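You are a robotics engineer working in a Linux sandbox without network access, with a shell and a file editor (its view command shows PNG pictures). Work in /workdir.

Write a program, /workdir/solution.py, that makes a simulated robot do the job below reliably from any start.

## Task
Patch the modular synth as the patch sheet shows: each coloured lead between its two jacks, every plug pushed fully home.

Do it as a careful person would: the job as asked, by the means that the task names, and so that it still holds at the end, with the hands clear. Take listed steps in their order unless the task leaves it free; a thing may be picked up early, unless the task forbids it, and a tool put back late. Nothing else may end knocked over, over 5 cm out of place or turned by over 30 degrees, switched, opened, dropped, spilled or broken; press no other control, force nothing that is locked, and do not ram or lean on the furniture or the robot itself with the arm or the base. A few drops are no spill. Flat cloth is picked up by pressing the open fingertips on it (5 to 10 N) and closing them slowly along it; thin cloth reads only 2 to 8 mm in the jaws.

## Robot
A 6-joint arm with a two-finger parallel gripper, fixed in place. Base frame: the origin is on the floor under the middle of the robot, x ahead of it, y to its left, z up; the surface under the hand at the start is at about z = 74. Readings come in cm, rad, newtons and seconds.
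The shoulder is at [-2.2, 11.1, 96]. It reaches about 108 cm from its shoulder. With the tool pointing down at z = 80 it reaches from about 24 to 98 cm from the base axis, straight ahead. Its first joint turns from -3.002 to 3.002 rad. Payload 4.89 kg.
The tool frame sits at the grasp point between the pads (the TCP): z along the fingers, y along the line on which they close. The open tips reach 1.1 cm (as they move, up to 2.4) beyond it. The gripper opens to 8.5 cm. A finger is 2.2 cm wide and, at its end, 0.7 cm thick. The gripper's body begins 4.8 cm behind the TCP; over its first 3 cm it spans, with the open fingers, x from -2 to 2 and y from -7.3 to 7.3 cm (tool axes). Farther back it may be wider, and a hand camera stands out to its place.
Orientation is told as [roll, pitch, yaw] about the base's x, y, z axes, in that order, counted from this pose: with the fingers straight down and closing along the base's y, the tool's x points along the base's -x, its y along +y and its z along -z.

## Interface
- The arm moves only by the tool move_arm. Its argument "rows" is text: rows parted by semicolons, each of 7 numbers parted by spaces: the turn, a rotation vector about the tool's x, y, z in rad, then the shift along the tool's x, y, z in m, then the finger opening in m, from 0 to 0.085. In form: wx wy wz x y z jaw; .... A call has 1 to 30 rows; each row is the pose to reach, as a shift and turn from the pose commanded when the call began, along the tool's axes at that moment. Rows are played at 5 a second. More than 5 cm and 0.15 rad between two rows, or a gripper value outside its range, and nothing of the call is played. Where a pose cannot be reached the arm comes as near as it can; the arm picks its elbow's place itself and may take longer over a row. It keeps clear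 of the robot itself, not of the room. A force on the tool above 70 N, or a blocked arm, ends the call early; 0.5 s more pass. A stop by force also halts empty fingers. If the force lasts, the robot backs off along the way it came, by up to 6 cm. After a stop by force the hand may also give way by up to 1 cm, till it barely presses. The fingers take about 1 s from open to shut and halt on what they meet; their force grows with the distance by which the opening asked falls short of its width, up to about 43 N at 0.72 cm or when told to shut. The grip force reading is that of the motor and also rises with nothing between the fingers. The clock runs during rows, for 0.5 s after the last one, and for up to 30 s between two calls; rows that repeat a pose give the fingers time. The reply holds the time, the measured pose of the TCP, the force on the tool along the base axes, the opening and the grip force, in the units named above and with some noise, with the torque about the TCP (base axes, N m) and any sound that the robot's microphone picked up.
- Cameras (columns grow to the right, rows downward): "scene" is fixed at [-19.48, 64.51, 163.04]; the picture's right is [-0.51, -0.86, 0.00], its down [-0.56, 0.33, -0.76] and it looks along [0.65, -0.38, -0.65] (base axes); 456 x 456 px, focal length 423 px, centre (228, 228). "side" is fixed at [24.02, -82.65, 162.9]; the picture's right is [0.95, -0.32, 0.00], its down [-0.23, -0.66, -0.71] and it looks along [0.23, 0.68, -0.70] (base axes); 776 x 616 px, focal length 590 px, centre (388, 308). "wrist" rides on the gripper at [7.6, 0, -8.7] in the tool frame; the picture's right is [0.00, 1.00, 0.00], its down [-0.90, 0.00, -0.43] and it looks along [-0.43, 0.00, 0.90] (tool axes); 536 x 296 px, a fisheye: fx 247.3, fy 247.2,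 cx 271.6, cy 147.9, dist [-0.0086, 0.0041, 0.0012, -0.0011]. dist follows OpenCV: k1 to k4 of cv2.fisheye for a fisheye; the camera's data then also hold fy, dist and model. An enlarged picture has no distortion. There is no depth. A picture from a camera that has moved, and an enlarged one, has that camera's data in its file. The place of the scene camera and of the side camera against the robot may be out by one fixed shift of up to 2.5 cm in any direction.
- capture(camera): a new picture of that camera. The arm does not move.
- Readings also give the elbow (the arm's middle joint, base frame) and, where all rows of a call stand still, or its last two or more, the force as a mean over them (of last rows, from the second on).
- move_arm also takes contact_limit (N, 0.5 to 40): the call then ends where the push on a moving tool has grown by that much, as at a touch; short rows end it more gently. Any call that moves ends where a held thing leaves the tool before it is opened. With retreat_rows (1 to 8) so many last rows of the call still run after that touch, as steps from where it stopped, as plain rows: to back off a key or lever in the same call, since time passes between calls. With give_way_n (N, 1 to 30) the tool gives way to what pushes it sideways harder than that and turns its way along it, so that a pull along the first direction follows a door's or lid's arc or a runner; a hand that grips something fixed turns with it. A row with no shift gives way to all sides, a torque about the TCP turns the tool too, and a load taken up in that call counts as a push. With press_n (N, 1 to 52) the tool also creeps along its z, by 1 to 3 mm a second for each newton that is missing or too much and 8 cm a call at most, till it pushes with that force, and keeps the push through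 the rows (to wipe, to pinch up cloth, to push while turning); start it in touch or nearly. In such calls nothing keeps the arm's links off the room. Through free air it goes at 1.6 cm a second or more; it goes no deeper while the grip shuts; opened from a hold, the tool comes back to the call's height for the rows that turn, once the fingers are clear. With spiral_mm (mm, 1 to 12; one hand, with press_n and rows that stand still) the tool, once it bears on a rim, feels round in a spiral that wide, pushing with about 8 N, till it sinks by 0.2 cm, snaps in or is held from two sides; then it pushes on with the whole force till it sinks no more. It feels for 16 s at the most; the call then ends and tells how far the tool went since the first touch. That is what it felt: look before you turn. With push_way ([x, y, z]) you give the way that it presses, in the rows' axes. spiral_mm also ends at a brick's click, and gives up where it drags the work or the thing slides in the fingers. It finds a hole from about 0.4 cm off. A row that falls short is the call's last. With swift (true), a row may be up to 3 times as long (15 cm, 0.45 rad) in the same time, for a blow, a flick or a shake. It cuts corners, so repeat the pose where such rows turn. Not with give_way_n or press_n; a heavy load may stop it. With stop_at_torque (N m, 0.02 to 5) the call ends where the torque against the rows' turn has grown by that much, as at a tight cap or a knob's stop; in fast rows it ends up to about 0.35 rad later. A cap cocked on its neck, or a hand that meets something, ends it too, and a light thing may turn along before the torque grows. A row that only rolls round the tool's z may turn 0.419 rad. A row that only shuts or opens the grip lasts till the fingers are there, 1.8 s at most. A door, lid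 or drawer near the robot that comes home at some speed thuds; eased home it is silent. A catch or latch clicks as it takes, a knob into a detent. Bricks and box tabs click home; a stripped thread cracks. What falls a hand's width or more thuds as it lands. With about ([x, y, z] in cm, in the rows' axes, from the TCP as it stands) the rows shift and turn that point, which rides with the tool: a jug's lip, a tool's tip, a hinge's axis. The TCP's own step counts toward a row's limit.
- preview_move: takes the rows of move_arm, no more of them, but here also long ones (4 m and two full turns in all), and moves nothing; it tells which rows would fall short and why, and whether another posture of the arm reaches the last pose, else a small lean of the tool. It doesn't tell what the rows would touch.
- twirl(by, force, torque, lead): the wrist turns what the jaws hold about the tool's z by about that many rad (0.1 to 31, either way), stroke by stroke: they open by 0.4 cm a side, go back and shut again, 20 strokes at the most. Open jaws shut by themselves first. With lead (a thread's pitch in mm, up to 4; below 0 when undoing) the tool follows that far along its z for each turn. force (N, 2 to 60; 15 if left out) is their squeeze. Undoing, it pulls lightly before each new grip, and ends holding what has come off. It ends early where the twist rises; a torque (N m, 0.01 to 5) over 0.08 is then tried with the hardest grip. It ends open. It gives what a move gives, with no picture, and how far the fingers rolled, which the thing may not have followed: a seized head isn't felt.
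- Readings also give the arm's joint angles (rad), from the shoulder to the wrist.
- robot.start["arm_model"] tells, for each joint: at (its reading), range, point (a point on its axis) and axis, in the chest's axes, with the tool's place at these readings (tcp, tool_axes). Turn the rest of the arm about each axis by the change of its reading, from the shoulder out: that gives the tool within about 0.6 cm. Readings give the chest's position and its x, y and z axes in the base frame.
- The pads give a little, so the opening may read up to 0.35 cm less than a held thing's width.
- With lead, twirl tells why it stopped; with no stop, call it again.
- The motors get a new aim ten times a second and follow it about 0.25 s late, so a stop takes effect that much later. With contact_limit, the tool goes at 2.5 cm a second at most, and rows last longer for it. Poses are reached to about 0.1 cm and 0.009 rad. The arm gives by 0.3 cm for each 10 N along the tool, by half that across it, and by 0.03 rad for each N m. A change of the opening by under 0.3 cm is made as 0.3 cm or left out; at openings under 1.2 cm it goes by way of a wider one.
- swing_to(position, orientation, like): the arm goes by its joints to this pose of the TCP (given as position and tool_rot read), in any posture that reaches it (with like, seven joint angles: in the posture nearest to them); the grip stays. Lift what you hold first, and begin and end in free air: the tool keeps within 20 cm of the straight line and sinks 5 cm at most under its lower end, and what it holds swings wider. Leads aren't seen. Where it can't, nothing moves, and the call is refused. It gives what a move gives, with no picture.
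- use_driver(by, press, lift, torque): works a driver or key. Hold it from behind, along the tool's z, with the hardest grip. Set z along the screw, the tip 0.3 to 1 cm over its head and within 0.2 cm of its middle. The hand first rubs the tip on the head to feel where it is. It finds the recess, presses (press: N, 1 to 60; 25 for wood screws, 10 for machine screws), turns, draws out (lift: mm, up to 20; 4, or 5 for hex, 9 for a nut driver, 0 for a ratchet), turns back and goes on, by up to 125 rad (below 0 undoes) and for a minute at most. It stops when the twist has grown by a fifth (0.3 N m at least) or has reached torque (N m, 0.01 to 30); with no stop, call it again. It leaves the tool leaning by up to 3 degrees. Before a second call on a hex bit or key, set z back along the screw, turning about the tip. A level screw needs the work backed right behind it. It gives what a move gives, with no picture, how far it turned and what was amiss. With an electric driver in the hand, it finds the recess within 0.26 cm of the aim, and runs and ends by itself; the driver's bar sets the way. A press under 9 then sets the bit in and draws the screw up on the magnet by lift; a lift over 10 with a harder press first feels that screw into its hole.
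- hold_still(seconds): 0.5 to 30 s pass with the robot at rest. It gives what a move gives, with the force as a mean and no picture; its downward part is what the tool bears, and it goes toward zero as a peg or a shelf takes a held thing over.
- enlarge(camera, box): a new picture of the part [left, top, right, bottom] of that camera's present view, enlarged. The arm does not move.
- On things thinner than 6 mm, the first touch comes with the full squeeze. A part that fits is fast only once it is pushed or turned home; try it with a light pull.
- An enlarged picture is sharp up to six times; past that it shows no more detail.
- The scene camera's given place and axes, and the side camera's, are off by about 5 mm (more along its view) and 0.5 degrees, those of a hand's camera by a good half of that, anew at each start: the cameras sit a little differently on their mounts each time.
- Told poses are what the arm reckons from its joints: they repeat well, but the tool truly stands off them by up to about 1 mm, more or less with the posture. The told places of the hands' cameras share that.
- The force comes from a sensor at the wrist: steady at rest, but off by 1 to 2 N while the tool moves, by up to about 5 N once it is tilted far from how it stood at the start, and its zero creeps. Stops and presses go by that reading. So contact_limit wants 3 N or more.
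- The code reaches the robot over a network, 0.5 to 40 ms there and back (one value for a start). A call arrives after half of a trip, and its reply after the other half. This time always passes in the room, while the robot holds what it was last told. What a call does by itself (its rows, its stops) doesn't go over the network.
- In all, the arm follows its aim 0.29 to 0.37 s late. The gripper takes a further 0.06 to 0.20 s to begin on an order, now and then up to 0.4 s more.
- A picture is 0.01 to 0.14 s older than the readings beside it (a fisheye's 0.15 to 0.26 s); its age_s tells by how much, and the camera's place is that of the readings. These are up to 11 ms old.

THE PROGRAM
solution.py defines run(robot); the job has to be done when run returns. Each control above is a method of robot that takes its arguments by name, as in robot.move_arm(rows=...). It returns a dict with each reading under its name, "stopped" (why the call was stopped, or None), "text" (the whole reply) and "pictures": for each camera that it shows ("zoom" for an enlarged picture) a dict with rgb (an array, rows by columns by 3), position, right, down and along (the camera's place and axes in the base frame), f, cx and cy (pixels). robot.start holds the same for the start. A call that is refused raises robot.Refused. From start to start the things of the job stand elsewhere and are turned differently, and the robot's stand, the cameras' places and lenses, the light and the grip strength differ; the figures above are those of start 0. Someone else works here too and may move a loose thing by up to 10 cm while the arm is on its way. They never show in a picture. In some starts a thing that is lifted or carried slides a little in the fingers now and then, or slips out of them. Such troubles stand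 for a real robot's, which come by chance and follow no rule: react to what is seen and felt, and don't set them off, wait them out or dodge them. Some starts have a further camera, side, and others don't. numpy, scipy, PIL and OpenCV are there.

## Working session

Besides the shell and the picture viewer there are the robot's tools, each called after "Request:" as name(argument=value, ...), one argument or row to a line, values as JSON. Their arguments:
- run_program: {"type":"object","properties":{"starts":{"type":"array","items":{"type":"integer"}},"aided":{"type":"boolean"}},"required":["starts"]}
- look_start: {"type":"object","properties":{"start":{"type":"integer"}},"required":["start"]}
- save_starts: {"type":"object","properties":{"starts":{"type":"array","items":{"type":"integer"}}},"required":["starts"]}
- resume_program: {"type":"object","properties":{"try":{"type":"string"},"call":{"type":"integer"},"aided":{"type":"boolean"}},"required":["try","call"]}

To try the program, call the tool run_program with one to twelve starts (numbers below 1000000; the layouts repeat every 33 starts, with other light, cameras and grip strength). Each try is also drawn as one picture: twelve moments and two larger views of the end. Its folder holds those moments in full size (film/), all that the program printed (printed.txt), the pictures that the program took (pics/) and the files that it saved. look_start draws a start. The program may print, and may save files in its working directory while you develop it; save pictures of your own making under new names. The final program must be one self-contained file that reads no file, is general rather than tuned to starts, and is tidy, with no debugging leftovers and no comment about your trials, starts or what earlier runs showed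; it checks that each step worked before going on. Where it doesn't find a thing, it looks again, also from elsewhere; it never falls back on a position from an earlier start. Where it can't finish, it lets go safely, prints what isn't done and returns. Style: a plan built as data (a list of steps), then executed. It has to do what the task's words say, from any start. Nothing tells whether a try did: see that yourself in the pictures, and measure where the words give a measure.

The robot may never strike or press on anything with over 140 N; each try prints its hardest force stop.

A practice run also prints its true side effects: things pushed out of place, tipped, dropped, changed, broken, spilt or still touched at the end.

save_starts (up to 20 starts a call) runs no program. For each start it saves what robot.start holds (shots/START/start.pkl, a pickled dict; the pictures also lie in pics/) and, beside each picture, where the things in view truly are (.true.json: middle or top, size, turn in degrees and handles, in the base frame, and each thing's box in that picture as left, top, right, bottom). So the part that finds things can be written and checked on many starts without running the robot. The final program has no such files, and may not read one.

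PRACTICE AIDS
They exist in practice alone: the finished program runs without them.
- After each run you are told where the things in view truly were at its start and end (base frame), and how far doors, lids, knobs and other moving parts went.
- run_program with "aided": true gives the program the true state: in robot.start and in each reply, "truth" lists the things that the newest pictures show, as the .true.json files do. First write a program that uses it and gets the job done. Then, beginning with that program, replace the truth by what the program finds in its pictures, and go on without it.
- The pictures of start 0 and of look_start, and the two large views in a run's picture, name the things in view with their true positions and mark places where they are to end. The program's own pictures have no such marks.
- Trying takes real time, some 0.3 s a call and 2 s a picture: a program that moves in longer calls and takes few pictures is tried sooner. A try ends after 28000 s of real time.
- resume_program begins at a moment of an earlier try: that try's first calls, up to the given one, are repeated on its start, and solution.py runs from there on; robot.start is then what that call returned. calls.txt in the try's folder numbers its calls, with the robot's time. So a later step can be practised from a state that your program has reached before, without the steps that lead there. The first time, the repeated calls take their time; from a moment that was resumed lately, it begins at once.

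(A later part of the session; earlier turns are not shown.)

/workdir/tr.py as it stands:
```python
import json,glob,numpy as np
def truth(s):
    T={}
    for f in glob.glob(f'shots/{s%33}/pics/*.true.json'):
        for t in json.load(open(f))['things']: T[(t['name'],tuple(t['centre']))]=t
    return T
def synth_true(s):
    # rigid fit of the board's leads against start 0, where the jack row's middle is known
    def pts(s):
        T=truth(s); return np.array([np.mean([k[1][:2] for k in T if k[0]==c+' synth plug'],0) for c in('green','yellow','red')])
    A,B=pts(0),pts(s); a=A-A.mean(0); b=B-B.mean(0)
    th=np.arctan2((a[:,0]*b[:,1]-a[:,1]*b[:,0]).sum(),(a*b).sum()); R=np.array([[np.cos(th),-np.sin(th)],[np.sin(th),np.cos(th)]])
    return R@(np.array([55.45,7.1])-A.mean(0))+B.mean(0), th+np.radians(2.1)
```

Request:
run_program(
  starts=[1028,1015,1001,1002,1004,1005,1007,1010,1012,1017,1019,1020],
)

```text
start 1028: the program ran to its end; ended at 1580 s after 707 calls; force stops 0; side effects: none; picture: runs/031_start1028/film.png
truly, at the start (base frame, cm): blue synth lead middle [19.8, 86.3, 74.2]; blue synth plug middle [20.1, 96.7, 74.5], turned 120.0 degrees; blue synth plug middle [24.2, 95.8, 74.5], turned 77.0 degrees; yellow synth lead middle [89.5, 22.2, 75.1]; yellow synth plug middle [94.9, 31.2, 75.4], turned 3.0 degrees; yellow synth plug middle [98.0, 28.3, 75.4], turned -30.0 degrees; green synth lead middle [31.6, 76.0, 75.1]; green synth plug middle [37.1, 85.0, 75.4], turned 128.0 degrees; green synth plug middle [40.2, 82.1, 75.4], turned -11.0 degrees; red synth lead middle [53.0, 36.6, 75.1]; red synth plug middle [44.0, 42.2, 75.4], turned -151.0 degrees; red synth plug middle [46.9, 45.2, 75.4], turned -146.0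 degrees; orange synth lead middle [107.2, 1.4, 74.2]; orange synth plug middle [106.4, 11.9, 74.5], turned 172.0 degrees; orange synth plug middle [110.6, 11.4, 74.5], turned 172.0 degrees; purple synth lead middle [29.9, 58.2, 75.1]
truly, at the end (base frame, cm): blue synth lead middle [41.5, 51.5, 82.1]; blue synth plug middle [50.3, 55.5, 84.7], turned -42.0 degrees; blue synth plug middle [44.4, 60.9, 84.7], turned -37.0 degrees; yellow synth lead middle [51.4, 46.9, 83.7]; yellow synth plug middle [46.4, 59.1, 84.7], turned 136.0 degrees; yellow synth plug middle [63.9, 42.9, 84.7], turned 137.0 degrees; green synth lead middle [48.9, 45.9, 82.7]; green synth plug middle [60.0, 46.5, 84.7], turned -44.0 degrees; green synth plug middle [48.3, 57.3, 84.7], turned -41.0 degrees; red synth lead middle [51.0, 43.5, 80.5]; red synth plug middle [54.2, 51.9, 84.7], turned 123.0 degrees; red synth plug middle [58.0, 48.3, 84.7], turned 137.0 degrees; orange synth lead middle [58.6, 35.4, 82.5]; orange synth plug middle [67.8, 39.3, 84.7], turned 134.0 degrees; orange synth plug middle [62.0, 44.7, 84.7], turned 138.0 degrees; purple synth lead middle [61.7, 33.1, 81.2]
All plugs are home.

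start 1015: the program ran to its end; ended at 1603 s after 744 calls; force stops 0; side effects: none; picture: runs/031_start1015/film.png
truly, at the start (base frame, cm): blue synth lead middle [7.6, 64.4, 74.2]; blue synth plug middle [12.1, 73.9, 74.5], turned 100.0 degrees; blue synth plug middle [15.4, 71.4, 74.5], turned 11.0 degrees; yellow synth lead middle [85.8, 10.7, 75.1]; yellow synth plug middle [91.6, 19.4, 75.4], turned 1.0 degrees; yellow synth plug middle [94.6, 16.5, 75.4], turned -32.0 degrees; green synth lead middle [29.7, 66.4, 75.1]; green synth plug middle [35.6, 75.1, 75.4], turned 127.0 degrees; green synth plug middle [38.5, 72.2, 75.4], turned -13.0 degrees; red synth lead middle [49.9, 26.3, 75.1]; red synth plug middle [41.1, 32.1, 75.4], turned -153.0 degrees; red synth plug middle [44.0, 35.1, 75.4], turned -148.0 degrees; orange synth lead middle [102.7, -4.4, 74.2]; orange synth plug middle [107.2, 5.1, 74.5], turned 5.0 degrees; orange synth plug middle [110.6, 2.6, 74.5], turned -25.0 degrees; purple synth lead middle [27.5, 48.5, 75.1]
truly, at the end (base frame, cm): blue synth lead middle [38.6, 41.4, 82.6]; blue synth plug middle [47.7, 45.2, 84.7], turned -46.0 degrees; blue synth plug middle [42.1, 50.8, 84.7], turned -21.0 degrees; yellow synth lead middle [48.5, 36.4, 84.0]; yellow synth plug middle [44.0, 48.9, 84.7], turned 134.0 degrees; yellow synth plug middle [60.8, 32.1, 84.7], turned -46.0 degrees; green synth lead middle [46.0, 35.7, 82.3]; green synth plug middle [57.1, 35.9, 84.7], turned -45.0 degrees; green synth plug middle [45.8, 47.0, 84.7], turned -17.0 degrees; red synth lead middle [48.0, 33.3, 80.6]; red synth plug middle [51.5, 41.4, 84.7], turned 131.0 degrees; red synth plug middle [55.2, 37.7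, 84.7], turned 135.0 degrees; orange synth lead middle [55.2, 24.9, 82.7]; orange synth plug middle [64.6, 28.4, 84.7], turned 133.0 degrees; orange synth plug middle [59.0, 34.0, 84.7], turned 135.0 degrees; purple synth lead middle [58.3, 22.4, 81.1]
All plugs are home.

start 1001: the program ran to its end; ended at 1464 s after 672 calls; force stops 0; side effects: none; picture: runs/031_start1001/film.png
truly, at the start (base frame, cm): blue synth lead middle [15.7, 86.4, 74.2]; blue synth plug middle [22.2, 94.6, 74.5], turned 84.0 degrees; blue synth plug middle [24.9, 91.4, 74.5], turned 40.0 degrees; yellow synth lead middle [82.4, 14.1, 75.1]; yellow synth plug middle [88.3, 22.8, 75.4], turned 8.0 degrees; yellow synth plug middle [91.2, 19.8, 75.4], turned -30.0 degrees; green synth lead middle [26.9, 70.3, 75.1]; green synth plug middle [32.8, 79.1, 75.4], turned 126.0 degrees; green synth plug middle [35.7, 76.1, 75.4], turned -12.0 degrees; red synth lead middle [46.6, 30.1, 75.1]; red synth plug middle [37.9, 36.0, 75.4], turned -154.0 degrees; red synth plug middle [40.9, 38.9, 75.4], turned -149.0 degrees; orange synth lead middle [94.7, -3.8, 74.2]; orange synth plug middle [98.6, 6.0, 74.5], turned 9.0 degrees; orange synth plug middle [102.1, 3.7, 74.5], turned -21.0 degrees; purple synth lead middle [24.5, 52.6, 75.1]
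truly, at the end (base frame, cm): blue synth lead middle [35.5, 45.3, 82.6]; blue synth plug middle [44.6, 49.0, 84.7], turned -46.0 degrees; blue synth plug middle [39.0, 54.6, 84.7], turned 133.0 degrees; yellow synth lead middle [45.3, 40.2, 83.9]; yellow synth plug middle [40.9, 52.7, 84.7], turned 134.0 degrees; yellow synth plug middle [57.6, 35.8, 84.7], turned 134.0 degrees; green synth lead middle [42.8, 39.6, 82.3]; green synth plug middle [53.9, 39.6, 84.7], turned -44.0 degrees; green synth plug middle [42.8, 50.8, 84.7], turned 94.0 degrees; red synth lead middle [44.8, 37.1, 80.6]; red synth plug middle [48.4, 45.2, 84.7], turned 131.0 degrees; red synth plug middle [52.1, 41.4, 84.7], turned 135.0 degrees; orange synth lead middle [52.0, 28.6, 82.4]; orange synth plug middle [61.4, 32.0, 84.7], turned 133.0 degrees; orange synth plug middle [55.8, 37.7, 84.7], turned 134.0 degrees; purple synth lead middle [55.4, 25.9, 80.9]
All plugs are home.

start 1002: the program ran to its end; ended at 1535 s after 683 calls; force stops 0; side effects: none; picture: runs/031_start1002/film.png
truly, at the start (base frame, cm): blue synth lead middle [0.3, 74.2, 74.2]; blue synth plug middle [8.0, 81.4, 74.5], turned 76.0 degrees; blue synth plug middle [10.2, 77.8, 74.5], turned 32.0 degrees; yellow synth lead middle [75.3, 7.5, 75.1]; yellow synth plug middle [80.9, 16.4, 75.4], turned 1.0 degrees; yellow synth plug middle [83.9, 13.5, 75.4], turned -31.0 degrees; green synth lead middle [18.5, 62.5, 75.1]; green synth plug middle [24.2, 71.3, 75.4], turned 127.0 degrees; green synth plug middle [27.2, 68.4, 75.4], turned -12.0 degrees; red synth lead middle [39.1, 22.7, 75.1]; red synth plug middle [30.2, 28.4, 75.4], turned -152.0 degrees; red synth plug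 middle [33.2, 31.4, 75.4], turned -147.0 degrees; orange synth lead middle [79.4, -11.4, 74.2]; orange synth plug middle [85.0, -2.5, 74.5], turned -3.0 degrees; orange synth plug middle [88.0, -5.5, 74.5], turned -32.0 degrees; purple synth lead middle [16.5, 44.7, 75.1]
truly, at the end (base frame, cm): blue synth lead middle [27.6, 37.7, 82.6]; blue synth plug middle [36.7, 41.6, 84.7], turned -44.0 degrees; blue synth plug middle [31.0, 47.1, 84.7], turned 134.0 degrees; yellow synth lead middle [37.7, 33.0, 83.8]; yellow synth plug middle [32.9, 45.2, 84.7], turned 135.0 degrees; yellow synth plug middle [50.0, 28.7, 84.7], turned 136.0 degrees; green synth lead middle [35.1, 32.0, 82.8]; green synth plug middle [46.2, 32.4, 84.7], turned -45.0 degrees; green synth plug middle [34.8, 43.4, 84.7], turned -43.0 degrees; red synth lead middle [37.2, 29.6, 80.6]; red synth plug middle [40.5, 37.9, 84.7], turned 103.0 degrees; red synth plug middle [44.3, 34.2, 84.7], turned 137.0 degrees; orange synth lead middle [44.6, 21.4, 82.4]; orange synth plug middle [53.9, 25.1, 84.7], turned 132.0 degrees; orange synth plug middle [48.2, 30.6, 84.7], turned 136.0 degrees; purple synth lead middle [47.9, 18.9, 81.1]
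All plugs are home.

start 1004: the program ran to its end; ended at 1628 s after 737 calls; force stops 0; side effects: none; picture: runs/031_start1004/film.png
truly, at the start (base frame, cm): blue synth lead middle [15.3, 77.6, 74.2]; blue synth plug middle [16.8, 88.0, 74.5], turned 114.0 degrees; blue synth plug middle [20.8, 86.6, 74.5], turned 71.0 degrees; yellow synth lead middle [78.6, 11.5, 75.1]; yellow synth plug middle [84.3, 20.3, 75.4], turned 1.0 degrees; yellow synth plug middle [87.3, 17.4, 75.4], turned -31.0 degrees; green synth lead middle [21.9, 66.5, 75.1]; green synth plug middle [27.6, 75.4, 75.4], turned 127.0 degrees; green synth plug middle [30.6, 72.5, 75.4], turned -12.0 degrees; red synth lead middle [42.5, 26.7, 75.1]; red synth plug middle [33.6, 32.4, 75.4], turned -153.0 degrees; red synth plug middle [36.5, 35.4, 75.4], turned -147.0 degrees; orange synth lead middle [91.6, -0.1, 74.2]; orange synth plug middle [98.8, 7.5, 74.5], turned -13.0 degrees; orange synth plug middle [101.2, 4.1, 74.5], turned -43.0 degrees; purple synth lead middle [19.9, 48.7, 75.1]
truly, at the end (base frame, cm): blue synth lead middle [31.3, 42.0, 81.9]; blue synth plug middle [40.1, 45.7, 84.7], turned -44.0 degrees; blue synth plug middle [34.5, 51.2, 84.7], turned -36.0 degrees; yellow synth lead middle [40.6, 36.6, 82.8]; yellow synth plug middle [53.4, 32.8, 84.7], turned -44.0 degrees; yellow synth plug middle [36.4, 49.4, 84.7], turned 121.0 degrees; green synth lead middle [38.5, 36.1, 82.5]; green synth plug middle [49.6, 36.5, 84.7], turned -44.0 degrees; green synth plug middle [38.3, 47.5, 84.7], turned -26.0 degrees; red synth lead middle [40.6, 33.7, 80.7]; red synth plug middle [44.0, 42.0, 84.7], turned 132.0 degrees; red synth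 plug middle [47.7, 38.3, 84.7], turned 136.0 degrees; orange synth lead middle [48.1, 25.3, 82.5]; orange synth plug middle [57.3, 29.1, 84.7], turned -43.0 degrees; orange synth plug middle [51.6, 34.6, 84.7], turned 136.0 degrees; purple synth lead middle [51.0, 23.9, 80.6]
All plugs are home.

start 1005: the program ran to its end; ended at 1479 s after 674 calls; force stops 0; side effects: none; picture: runs/031_start1005/film.png
truly, at the start (base frame, cm): blue synth lead middle [18.1, 81.3, 74.2]; blue synth plug middle [17.9, 91.6, 74.5], turned 146.0 degrees; blue synth plug middle [22.1, 91.2, 74.5], turned 104.0 degrees; yellow synth lead middle [74.7, 14.5, 75.1]; yellow synth plug middle [80.4, 23.3, 75.4], turned 3.0 degrees; yellow synth plug middle [83.4, 20.3, 75.4], turned -31.0 degrees; green synth lead middle [18.7, 70.4, 75.1]; green synth plug middle [24.6, 79.2, 75.4], turned 125.0 degrees; green synth plug middle [27.5, 76.2, 75.4], turned -11.0 degrees; red synth lead middle [38.7, 30.3, 75.1]; red synth plug middle [30.0, 36.1, 75.4], turned -152.0 degrees; red synth plug middle [32.9, 39.1, 75.4], turned -147.0 degrees; orange synth lead middle [72.5, -6.1, 74.2]; orange synth plug middle [74.5, 4.2, 74.5], turned 19.0 degrees; orange synth plug middle [78.4, 2.5, 74.5], turned -11.0 degrees; purple synth lead middle [16.4, 52.6, 75.1]
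truly, at the end (base frame, cm): blue synth lead middle [27.7, 45.3, 82.5]; blue synth plug middle [36.6, 49.1, 84.7], turned -44.0 degrees; blue synth plug middle [30.9, 54.7, 84.7], turned 122.0 degrees; yellow synth lead middle [37.4, 40.4, 83.7]; yellow synth plug middle [32.8, 52.9, 84.7], turned 134.0 degrees; yellow synth plug middle [49.7, 36.1, 84.7], turned 136.0 degrees; green synth lead middle [34.8, 39.6, 82.8]; green synth plug middle [45.9, 39.8, 84.7], turned -46.0 degrees; green synth plug middle [34.7, 51.0, 84.7], turned -45.0 degrees; red synth lead middle [36.8, 37.2, 80.5]; red synth plug middle [40.3, 45.4, 84.7], turned 132.0 degrees; red synth plug middle [44.0, 41.7, 84.7], turned 135.0 degrees; orange synth lead middle [44.1, 28.7, 82.7]; orange synth plug middle [53.4, 32.3, 84.7], turned 134.0 degrees; orange synth plug middle [47.8, 37.9, 84.7], turned 135.0 degrees; purple synth lead middle [47.1, 27.1, 80.6]
All plugs are home.

start 1007: the program ran to its end; ended at 1570 s after 703 calls; force stops 0; side effects: none; picture: runs/031_start1007/film.png
truly, at the start (base frame, cm): blue synth lead middle [1.3, 79.4, 74.2]; blue synth plug middle [6.7, 88.4, 74.5], turned 91.0 degrees; blue synth plug middle [9.8, 85.6, 74.5], turned 48.0 degrees; yellow synth lead middle [81.7, 21.6, 75.1]; yellow synth plug middle [87.5, 30.4, 75.4], turned 10.0 degrees; yellow synth plug middle [90.5, 27.4, 75.4], turned -29.0 degrees; green synth lead middle [25.8, 77.5, 75.1]; green synth plug middle [31.6, 86.2, 75.4], turned 126.0 degrees; green synth plug middle [34.6, 83.3, 75.4], turned -13.0 degrees; red synth lead middle [45.8, 37.3, 75.1]; red synth plug middle [37.0, 43.2, 75.4], turned -154.0 degrees; red synth plug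 middle [40.0, 46.1, 75.4], turned -149.0 degrees; orange synth lead middle [79.7, 8.3, 74.2]; orange synth plug middle [89.0, 13.3, 74.5], turned -44.0 degrees; orange synth plug middle [90.0, 9.3, 74.5], turned -66.0 degrees; purple synth lead middle [23.5, 59.7, 75.1]
truly, at the end (base frame, cm): blue synth lead middle [34.6, 52.6, 82.5]; blue synth plug middle [43.7, 56.4, 84.7], turned -45.0 degrees; blue synth plug middle [38.1, 62.0, 84.7], turned 89.0 degrees; yellow synth lead middle [44.5, 47.7, 83.7]; yellow synth plug middle [40.0, 60.1, 84.7], turned 133.0 degrees; yellow synth plug middle [56.7, 43.3, 84.7], turned 135.0 degrees; green synth lead middle [41.9, 46.9, 82.8]; green synth plug middle [53.0, 47.0, 84.7], turned -46.0 degrees; green synth plug middle [41.8, 58.2, 84.7], turned -45.0 degrees; red synth lead middle [43.9, 44.4, 80.5]; red synth plug middle [47.4, 52.6, 84.7], turned 131.0 degrees; red synth plug middle [51.1, 48.9, 84.7], turned 135.0 degrees; orange synth lead middle [51.1, 36.0, 82.8]; orange synth plug middle [60.5, 39.5, 84.7], turned -47.0 degrees; orange synth plug middle [54.9, 45.1, 84.7], turned 135.0 degrees; purple synth lead middle [56.4, 31.6, 81.7]
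pink lead, jack 15: a cable beside the pink plug is in the fingers' way
purple lead, jack 12: a cable beside the purple plug is in the fingers' way
All plugs are home.

start 1010: the program ran to its end; ended at 1569 s after 689 calls; force stops 0; side effects: none; picture: runs/031_start1010/film.png
truly, at the start (base frame, cm): blue synth lead middle [10.5, 85.8, 74.2]; blue synth plug middle [14.0, 95.7, 74.5], turned 103.0 degrees; blue synth plug middle [17.6, 93.5, 74.5], turned 59.0 degrees; yellow synth lead middle [74.6, 21.6, 75.1]; yellow synth plug middle [80.4, 30.4, 75.4], turned 1.0 degrees; yellow synth plug middle [83.4, 27.4, 75.4], turned -32.0 degrees; green synth lead middle [18.7, 77.5, 75.1]; green synth plug middle [24.6, 86.2, 75.4], turned 126.0 degrees; green synth plug middle [27.5, 83.3, 75.4], turned -13.0 degrees; red synth lead middle [38.7, 37.4, 75.1]; red synth plug middle [29.9, 43.2, 75.4], turned -153.0 degrees; red synth plug middle [32.9, 46.1, 75.4], turned -148.0 degrees; orange synth lead middle [81.3, -3.6, 74.2]; orange synth plug middle [86.9, 5.3, 74.5], turned -3.0 degrees; orange synth plug middle [90.0, 2.4, 74.5], turned -32.0 degrees; purple synth lead middle [16.4, 59.7, 75.1]
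truly, at the end (base frame, cm): blue synth lead middle [27.7, 52.8, 82.1]; blue synth plug middle [36.6, 56.4, 84.7], turned -45.0 degrees; blue synth plug middle [31.0, 62.0, 84.7], turned -43.0 degrees; yellow synth lead middle [36.7, 47.2, 84.3]; yellow synth plug middle [32.9, 60.2, 84.7], turned -39.0 degrees; yellow synth plug middle [49.7, 43.3, 84.7], turned 134.0 degrees; green synth lead middle [34.8, 47.0, 82.5]; green synth plug middle [46.0, 47.1, 84.7], turned -45.0 degrees; green synth plug middle [34.8, 58.3, 84.7], turned -41.0 degrees; red synth lead middle [36.9, 44.5, 80.6]; red synth plug middle [40.4, 52.7, 84.7], turned 131.0 degrees; red synth plug middle [44.1, 48.9, 84.7], turned 135.0 degrees; orange synth lead middle [44.2, 36.0, 82.5]; orange synth plug middle [53.5, 39.6, 84.7], turned -42.0 degrees; orange synth plug middle [47.9, 45.2, 84.7], turned 134.0 degrees; purple synth lead middle [47.2, 33.6, 81.1]
All plugs are home.

start 1012: the program ran to its end; ended at 1514 s after 687 calls; force stops 0; side effects: none; picture: runs/031_start1012/film.png
truly, at the start (base frame, cm): blue synth lead middle [-10.5, 76.7, 74.2]; blue synth plug middle [-2.8, 83.9, 74.5], turned 75.0 degrees; blue synth plug middle [-0.6, 80.3, 74.5], turned 32.0 degrees; yellow synth lead middle [75.0, 14.1, 75.1]; yellow synth plug middle [80.9, 22.8, 75.4], turned 1.0 degrees; yellow synth plug middle [83.8, 19.8, 75.4], turned -33.0 degrees; green synth lead middle [20.0, 70.9, 75.1]; green synth plug middle [26.0, 79.6, 75.4], turned 125.0 degrees; green synth plug middle [28.9, 76.6, 75.4], turned -15.0 degrees; red synth lead middle [39.4, 30.5, 75.1]; red synth plug middle [30.7, 36.4, 75.4], turned -154.0 degrees; red synth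 plug middle [33.7, 39.4, 75.4], turned -149.0 degrees; orange synth lead middle [72.3, -1.1, 74.2]; orange synth plug middle [82.1, 2.8, 74.5], turned -35.0 degrees; orange synth plug middle [82.8, -1.3, 74.5], turned -67.0 degrees; purple synth lead middle [17.4, 53.2, 75.1]
truly, at the end (base frame, cm): blue synth lead middle [28.3, 45.9, 82.8]; blue synth plug middle [37.6, 49.5, 84.7], turned -46.0 degrees; blue synth plug middle [32.1, 55.2, 84.7], turned 133.0 degrees; yellow synth lead middle [38.1, 40.6, 83.9]; yellow synth plug middle [33.9, 53.3, 84.7], turned 134.0 degrees; yellow synth plug middle [50.5, 36.2, 84.7], turned -48.0 degrees; green synth lead middle [35.8, 40.1, 82.3]; green synth plug middle [46.8, 40.0, 84.7], turned -45.0 degrees; green synth plug middle [35.8, 51.4, 84.7], turned -42.0 degrees; red synth lead middle [37.8, 37.5, 80.5]; red synth plug middle [41.3, 45.6, 84.7], turned 126.0 degrees; red synth plug middle [45.0, 41.9, 84.7], turned 134.0 degrees; orange synth lead middle [44.8, 29.0, 82.5]; orange synth plug middle [54.2, 32.4, 84.7], turned 132.0 degrees; orange synth plug middle [48.7, 38.0, 84.7], turned 135.0 degrees; purple synth lead middle [47.9, 26.4, 81.1]
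All plugs are home.

start 1017: the program ran to its end; ended at 1497 s after 681 calls; force stops 0; side effects: none; picture: runs/031_start1017/film.png
truly, at the start (base frame, cm): blue synth lead middle [7.5, 84.6, 74.2]; blue synth plug middle [11.7, 94.2, 74.5], turned 99.0 degrees; blue synth plug middle [15.1, 91.7, 74.5], turned 55.0 degrees; yellow synth lead middle [78.1, 17.0, 75.1]; yellow synth plug middle [83.9, 25.8, 75.4], turned 1.0 degrees; yellow synth plug middle [86.9, 22.8, 75.4], turned -32.0 degrees; green synth lead middle [22.2, 72.9, 75.1]; green synth plug middle [28.1, 81.7, 75.4], turned 126.0 degrees; green synth plug middle [31.0, 78.7, 75.4], turned -13.0 degrees; red synth lead middle [42.2, 32.8, 75.1]; red synth plug middle [33.4, 38.6, 75.4], turned -153.0 degrees; red synth plug middle [36.4, 41.6, 75.4], turned -148.0 degrees; orange synth lead middle [86.0, -9.3, 74.2]; orange synth plug middle [87.2, 1.1, 74.5], turned 25.0 degrees; orange synth plug middle [91.2, -0.2, 74.5], turned -2.0 degrees; purple synth lead middle [19.9, 55.1, 75.1]
truly, at the end (base frame, cm): blue synth lead middle [31.1, 48.2, 82.4]; blue synth plug middle [40.1, 51.8, 84.7], turned -46.0 degrees; blue synth plug middle [34.6, 57.5, 84.7], turned -38.0 degrees; yellow synth lead middle [41.0, 43.1, 83.8]; yellow synth plug middle [36.4, 55.6, 84.7], turned 134.0 degrees; yellow synth plug middle [53.2, 38.7, 84.7], turned -46.0 degrees; green synth lead middle [38.3, 42.3, 82.9]; green synth plug middle [49.5, 42.5, 84.7], turned -46.0 degrees; green synth plug middle [38.3, 53.7, 84.7], turned -47.0 degrees; red synth lead middle [40.5, 39.9, 80.5]; red synth plug middle [43.9, 48.1, 84.7], turned 127.0 degrees; red synth plug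 middle [47.6, 44.3, 84.7], turned 135.0 degrees; orange synth lead middle [47.6, 31.4, 82.6]; orange synth plug middle [57.0, 34.9, 84.7], turned 110.0 degrees; orange synth plug middle [51.4, 40.6, 84.7], turned 135.0 degrees; purple synth lead middle [50.6, 29.0, 81.2]
All plugs are home.

start 1019: the program ran to its end; ended at 1494 s after 691 calls; force stops 0; side effects: none; picture: runs/031_start1019/film.png
truly, at the start (base frame, cm): blue synth lead middle [13.6, 92.3, 74.2]; blue synth plug middle [21.7, 99.0, 74.5], turned 72.0 degrees; blue synth plug middle [23.7, 95.3, 74.5], turned 28.0 degrees; yellow synth lead middle [89.3, 21.6, 75.1]; yellow synth plug middle [95.0, 30.4, 75.4], turned 1.0 degrees; yellow synth plug middle [98.0, 27.4, 75.4], turned -32.0 degrees; green synth lead middle [33.0, 77.0, 75.1]; green synth plug middle [38.8, 85.8, 75.4], turned 127.0 degrees; green synth plug middle [41.8, 82.9, 75.4], turned -13.0 degrees; red synth lead middle [53.3, 37.0, 75.1]; red synth plug middle [44.5, 42.8, 75.4], turned -153.0 degrees; red synth plug middle [47.4, 45.8, 75.4], turned -147.0 degrees; orange synth lead middle [98.3, 10.0, 74.2]; orange synth plug middle [102.5, 19.6, 74.5], turned 6.0 degrees; orange synth plug middle [106.0, 17.2, 74.5], turned -23.0 degrees; purple synth lead middle [30.8, 59.2, 75.1]
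truly, at the end (base frame, cm): blue synth lead middle [42.2, 52.4, 82.0]; blue synth plug middle [51.1, 56.1, 84.7], turned -44.0 degrees; blue synth plug middle [45.4, 61.6, 84.7], turned 7.0 degrees; yellow synth lead middle [52.0, 47.4, 83.7]; yellow synth plug middle [47.3, 59.7, 84.7], turned 127.0 degrees; yellow synth plug middle [64.3, 43.1, 84.7], turned 136.0 degrees; green synth lead middle [49.4, 46.5, 82.7]; green synth plug middle [60.6, 46.8, 84.7], turned -45.0 degrees; green synth plug middle [49.2, 57.9, 84.7], turned -43.0 degrees; red synth lead middle [51.5, 44.1, 80.5]; red synth plug middle [54.9, 52.3, 84.7], turned 133.0 degrees; red synth plug middle [58.7, 48.7, 84.7], turned 136.0 degrees; orange synth lead middle [59.1, 35.7, 82.3]; orange synth plug middle [68.1, 39.4, 84.7], turned -45.0 degrees; orange synth plug middle [62.5, 44.9, 84.7], turned 136.0 degrees; purple synth lead middle [61.9, 33.6, 81.0]
All plugs are home.

start 1020: the program ran to its end; ended at 1557 s after 702 calls; force stops 0; side effects: none; picture: runs/031_start1020/film.png
truly, at the start (base frame, cm): blue synth lead middle [3.4, 86.0, 74.2]; blue synth plug middle [7.7, 95.5, 74.5], turned 98.0 degrees; blue synth plug middle [11.1, 93.1, 74.5], turned 54.0 degrees; yellow synth lead middle [81.7, 28.7, 75.1]; yellow synth plug middle [90.5, 34.5, 75.4], turned -32.0 degrees; green synth lead middle [25.8, 84.5, 75.1]; green synth plug middle [31.6, 93.3, 75.4], turned 126.0 degrees; green synth plug middle [34.6, 90.3, 75.4], turned -13.0 degrees; red synth lead middle [45.8, 44.4, 75.1]; red synth plug middle [37.0, 50.2, 75.4], turned -153.0 degrees; red synth plug middle [40.0, 53.2, 75.4], turned -148.0 degrees; orange synth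 lead middle [84.2, 11.7, 74.2]; orange synth plug middle [89.2, 21.0, 74.5], turned 2.0 degrees; orange synth plug middle [92.4, 18.3, 74.5], turned -28.0 degrees; purple synth lead middle [23.5, 66.7, 75.1]; purple synth plug middle [14.7, 72.5, 75.4], turned 102.0 degrees
truly, at the end (base frame, cm): blue synth lead middle [34.8, 59.6, 82.4]; blue synth plug middle [43.7, 63.4, 84.7], turned -44.0 degrees; blue synth plug middle [38.1, 69.0, 84.7], turned -41.0 degrees; yellow synth lead middle [44.6, 54.8, 83.8]; yellow synth plug middle [40.0, 67.1, 84.7], turned 133.0 degrees; yellow synth plug middle [56.9, 50.4, 84.7], turned 135.0 degrees; green synth lead middle [42.1, 53.9, 82.7]; green synth plug middle [53.1, 54.1, 84.7], turned -45.0 degrees; green synth plug middle [41.8, 65.3, 84.7], turned -44.0 degrees; red synth lead middle [44.1, 51.4, 80.5]; red synth plug middle [47.5, 59.7, 84.7], turned 125.0 degrees; red synth plug middle [51.2, 56.0, 84.7], turned 136.0 degrees; orange synth lead middle [51.4, 43.0, 82.5]; orange synth plug middle [60.7, 46.7, 84.7], turned 103.0 degrees; orange synth plug middle [55.0, 52.2, 84.7], turned 136.0 degrees; purple synth lead middle [54.4, 40.7, 81.2]
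All plugs are home.
```

```bash
cd /workdir && ls runs/031_start1028 runs/031_start1028/film && ls runs/031_start1028/pics | tail -20 && cat m.py && cat dev.py | head -80 && md5sum solution.py && ls runs | tail -15
```

```text
runs/031_start1028:
calls.txt
film
film.png
pics
printed.txt
solution.py

runs/031_start1028/film:
00_0s.png
01_36s.png
02_108s.png
03_178s.png
04_268s.png
05_379s.png
06_532s.png
07_734s.png
08_959s.png
09_1179s.png
10_1377s.png
11_1580s.png
745_zoom.json
745_zoom.png
747_zoom.json
747_zoom.png
749_zoom.json
749_zoom.png
751_zoom.json
751_zoom.png
753_zoom.json
753_zoom.png
755_zoom.json
755_zoom.png
757_zoom.json
757_zoom.png
759_zoom.json
759_zoom.png
761_zoom.json
761_zoom.png
763_zoom.json
763_zoom.png
# python3 m.py NCOLS run:idx,idx run:idx ...
exec(open('dev.py').read())
ims=[];L=[]
for a in sys.argv[2:]:
    r,ix=a.split(':'); K=kept(r)
    for i in ix.split(','):
        k=K[int(i)]
        for p in k['pics']: ims.append(p['rgb']); L.append(f"{r[-2:]} {i} {k['name']}")
mont(ims,int(sys.argv[1]),labels=L)
import pickle,glob,json,sys
for _f in sorted(glob.glob('src/*.py')): exec(compile(open(_f).read(),_f,'exec'))
from tr import *
def load(f):
    d=json.load(open(f.replace('.png','.json'))); d['rgb']=cv2.imread(f)[:,:,::-1].copy()
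    for k in ('position','right','down','along'): d[k]=np.array(d[k])
    return d
def mont(ims,n,S=None,name='mine/a.jpg',labels=None):
    S=S or min(536,1600//n); out=[]
    for i,im in enumerate(ims):
        if im.ndim==2: im=cv2.cvtColor((np.clip(im,0,1)*255).astype(np.uint8) if im.dtype!=np.uint8 else im,cv2.COLOR_GRAY2RGB)
        s=S/max(im.shape[:2]); im=cv2.resize(im[:,:,::-1],None,fx=s,fy=s,interpolation=cv2.INTER_AREA)
        o=np.zeros((S,S,3),np.uint8); o[:im.shape[0],:im.shape[1]]=im[:S,:S]
        if labels: cv2.putText(o,str(labels[i]),(3,14),0,0.5,(255,0,255),2)
        out.append(o)
    while len(out)%n: out.append(out[0]*0)
    cv2.imwrite(name,np.vstack([np.hstack(out[i:i+n]) for i in range(0,len(out),n)]),[1,90])
def kept(pat):
    K=pickle.load(open(sorted(glob.glob(f'runs/{pat}*/kept.pkl'))[0],'rb'))
    for k in K:
        for p in k['pics']:
            if p['rgb'].ndim<3: p['rgb']=cv2.imdecode(p['rgb'],1)
        k['V']=[View(p,k['mount']) for p in k['pics']]; k['P']=k['panel'] and Panel(*k['panel'])
    return K
32132506b040c682a8f454b018deacd1  solution.py
030_start235
030_start32
030_start34
031_start1001
031_start1002
031_start1004
031_start1005
031_start1007
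031_start1010
031_start1012
031_start1015
031_start1017
031_start1019
031_start1020
031_start1028
```

View /workdir/runs/031_start1007/film.png

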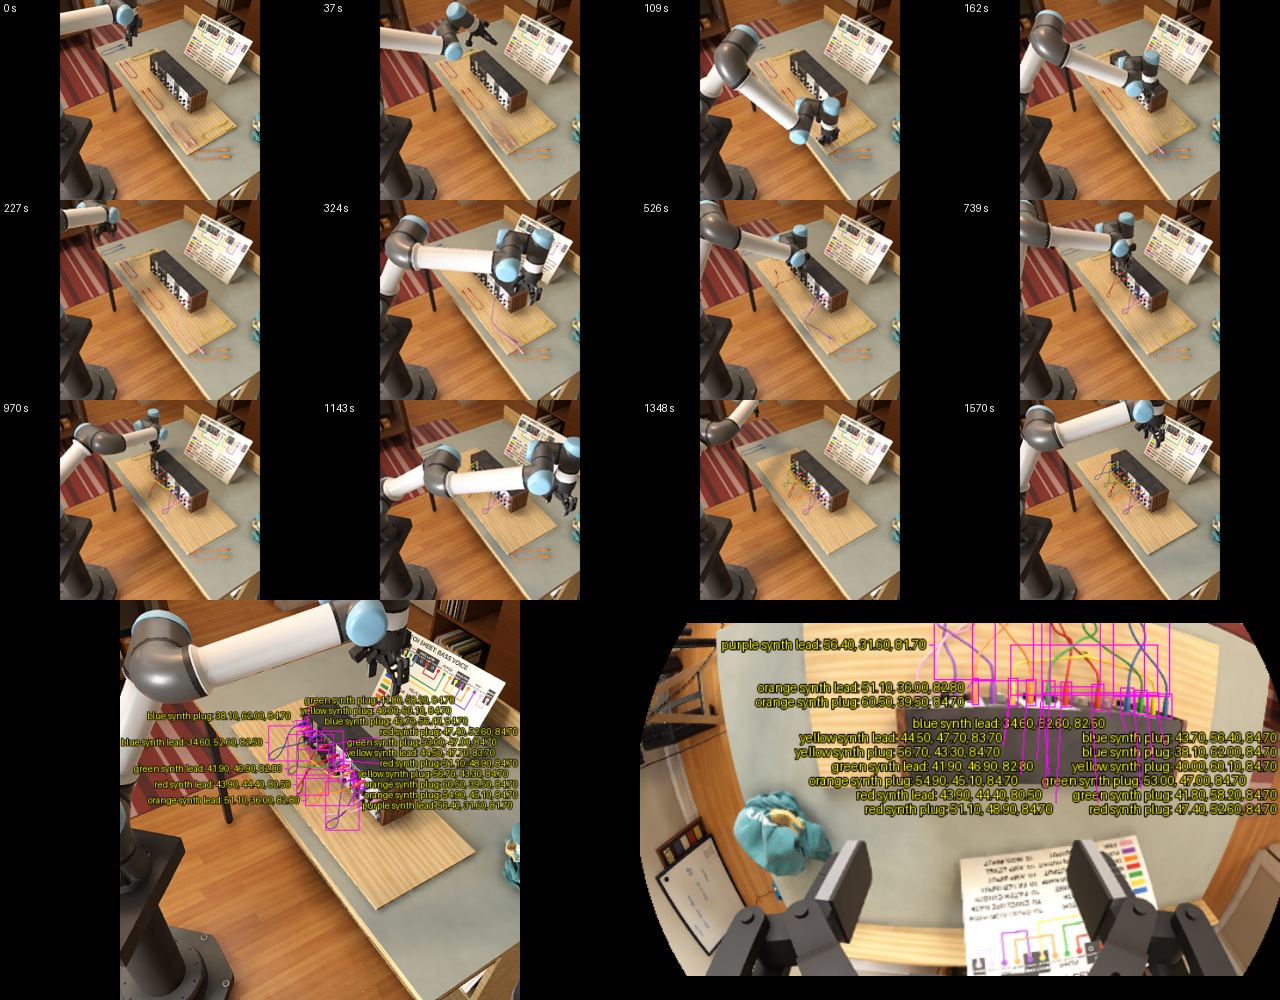

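```bash
cd /workdir && cat > endcheck.py <<'EOF'
import sys,glob,cv2,numpy as np
runs=sorted(glob.glob(f'runs/{sys.argv[1]}_start*'))
for part in range(0,len(runs),4):
    rows=[]
    for r in runs[part:part+4]:
        Z=sorted(glob.glob(r+'/pics/*_zoom.png'),key=lambda f:int(f.split('/')[-1].split('_')[0]))[-16:]
        tiles=[]
        for i in (14,10,6,4,0):
            im=cv2.imread(Z[i]); h,w=im.shape[:2]
            im=im[int(.12*h):int(.78*h)]
            tiles.append(cv2.resize(im,(390,260),interpolation=cv2.INTER_AREA))
        row=np.hstack(tiles); cv2.putText(row,r[-4:],(3,20),0,0.7,(255,0,255),2); rows.append(row)
    cv2.imwrite(f'mine/end{part//4}.jpg',np.vstack(rows),[1,92])
EOF
python3 endcheck.py 031; for r in runs/031_*; do cmp $r/solution.py solution.py; done
cat > truthcheck.py <<'EOF'
import numpy as np
# true end places of the plugs, in the order blue, yellow, green, red, orange
T={1028:[50.3,55.5,44.4,60.9,46.4,59.1,63.9,42.9,60.0,46.5,48.3,57.3,54.2,51.9,58.0,48.3,67.8,39.3,62.0,44.7],
1015:[47.7,45.2,42.1,50.8,44.0,48.9,60.8,32.1,57.1,35.9,45.8,47.0,51.5,41.4,55.2,37.7,64.6,28.4,59.0,34.0],
1001:[44.6,49.0,39.0,54.6,40.9,52.7,57.6,35.8,53.9,39.6,42.8,50.8,48.4,45.2,52.1,41.4,61.4,32.0,55.8,37.7],
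1002:[36.7,41.6,31.0,47.1,32.9,45.2,50.0,28.7,46.2,32.4,34.8,43.4,40.5,37.9,44.3,34.2,53.9,25.1,48.2,30.6],
1004:[40.1,45.7,34.5,51.2,53.4,32.8,36.4,49.4,49.6,36.5,38.3,47.5,44.0,42.0,47.7,38.3,57.3,29.1,51.6,34.6],
1005:[36.6,49.1,30.9,54.7,32.8,52.9,49.7,36.1,45.9,39.8,34.7,51.0,40.3,45.4,44.0,41.7,53.4,32.3,47.8,37.9],
1007:[43.7,56.4,38.1,62.0,40.0,60.1,56.7,43.3,53.0,47.0,41.8,58.2,47.4,52.6,51.1,48.9,60.5,39.5,54.9,45.1],
1010:[36.6,56.4,31.0,62.0,32.9,60.2,49.7,43.3,46.0,47.1,34.8,58.3,40.4,52.7,44.1,48.9,53.5,39.6,47.9,45.2],
1012:[37.6,49.5,32.1,55.2,33.9,53.3,50.5,36.2,46.8,40.0,35.8,51.4,41.3,45.6,45.0,41.9,54.2,32.4,48.7,38.0],
1017:[40.1,51.8,34.6,57.5,36.4,55.6,53.2,38.7,49.5,42.5,38.3,53.7,43.9,48.1,47.6,44.3,57.0,34.9,51.4,40.6],
1019:[51.1,56.1,45.4,61.6,47.3,59.7,64.3,43.1,60.6,46.8,49.2,57.9,54.9,52.3,58.7,48.7,68.1,39.4,62.5,44.9],
1020:[43.7,63.4,38.1,69.0,40.0,67.1,56.9,50.4,53.1,54.1,41.8,65.3,47.5,59.7,51.2,56.0,60.7,46.7,55.0,52.2]}
for s,v in T.items():
    P=np.reshape(v,(-1,2)); c=P.mean(0); d=np.linalg.svd(P-c)[2]; a=d[0]*np.sign(d[0][0])
    t=(P-c)@a; j=np.round((t-t.min())/2.65).astype(int)
    print(s,[sorted(x) for x in j.reshape(-1,2).tolist()],'off the common line, cm: %.3f'%np.abs((P-c)@d[1]).max())
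EOF
python3 truthcheck.py
```

```text
1028 [[0, 3], [1, 10], [2, 8], [5, 7], [9, 12]] off the common line, cm: 0.042
1015 [[0, 3], [1, 10], [2, 8], [5, 7], [9, 12]] off the common line, cm: 0.058
1001 [[0, 3], [1, 10], [2, 8], [5, 7], [9, 12]] off the common line, cm: 0.041
1002 [[0, 3], [1, 10], [2, 8], [5, 7], [9, 12]] off the common line, cm: 0.062
1004 [[0, 3], [1, 10], [2, 8], [5, 7], [9, 12]] off the common line, cm: 0.049
1005 [[0, 3], [1, 10], [2, 8], [5, 7], [9, 12]] off the common line, cm: 0.051
1007 [[0, 3], [1, 10], [2, 8], [5, 7], [9, 12]] off the common line, cm: 0.044
1010 [[0, 3], [1, 10], [2, 8], [5, 7], [9, 12]] off the common line, cm: 0.048
1012 [[0, 3], [1, 10], [2, 8], [5, 7], [9, 12]] off the common line, cm: 0.057
1017 [[0, 3], [1, 10], [2, 8], [5, 7], [9, 12]] off the common line, cm: 0.068
1019 [[0, 3], [1, 10], [2, 8], [5, 7], [9, 12]] off the common line, cm: 0.059
1020 [[0, 3], [1, 10], [2, 8], [5, 7], [9, 12]] off the common line, cm: 0.050
```

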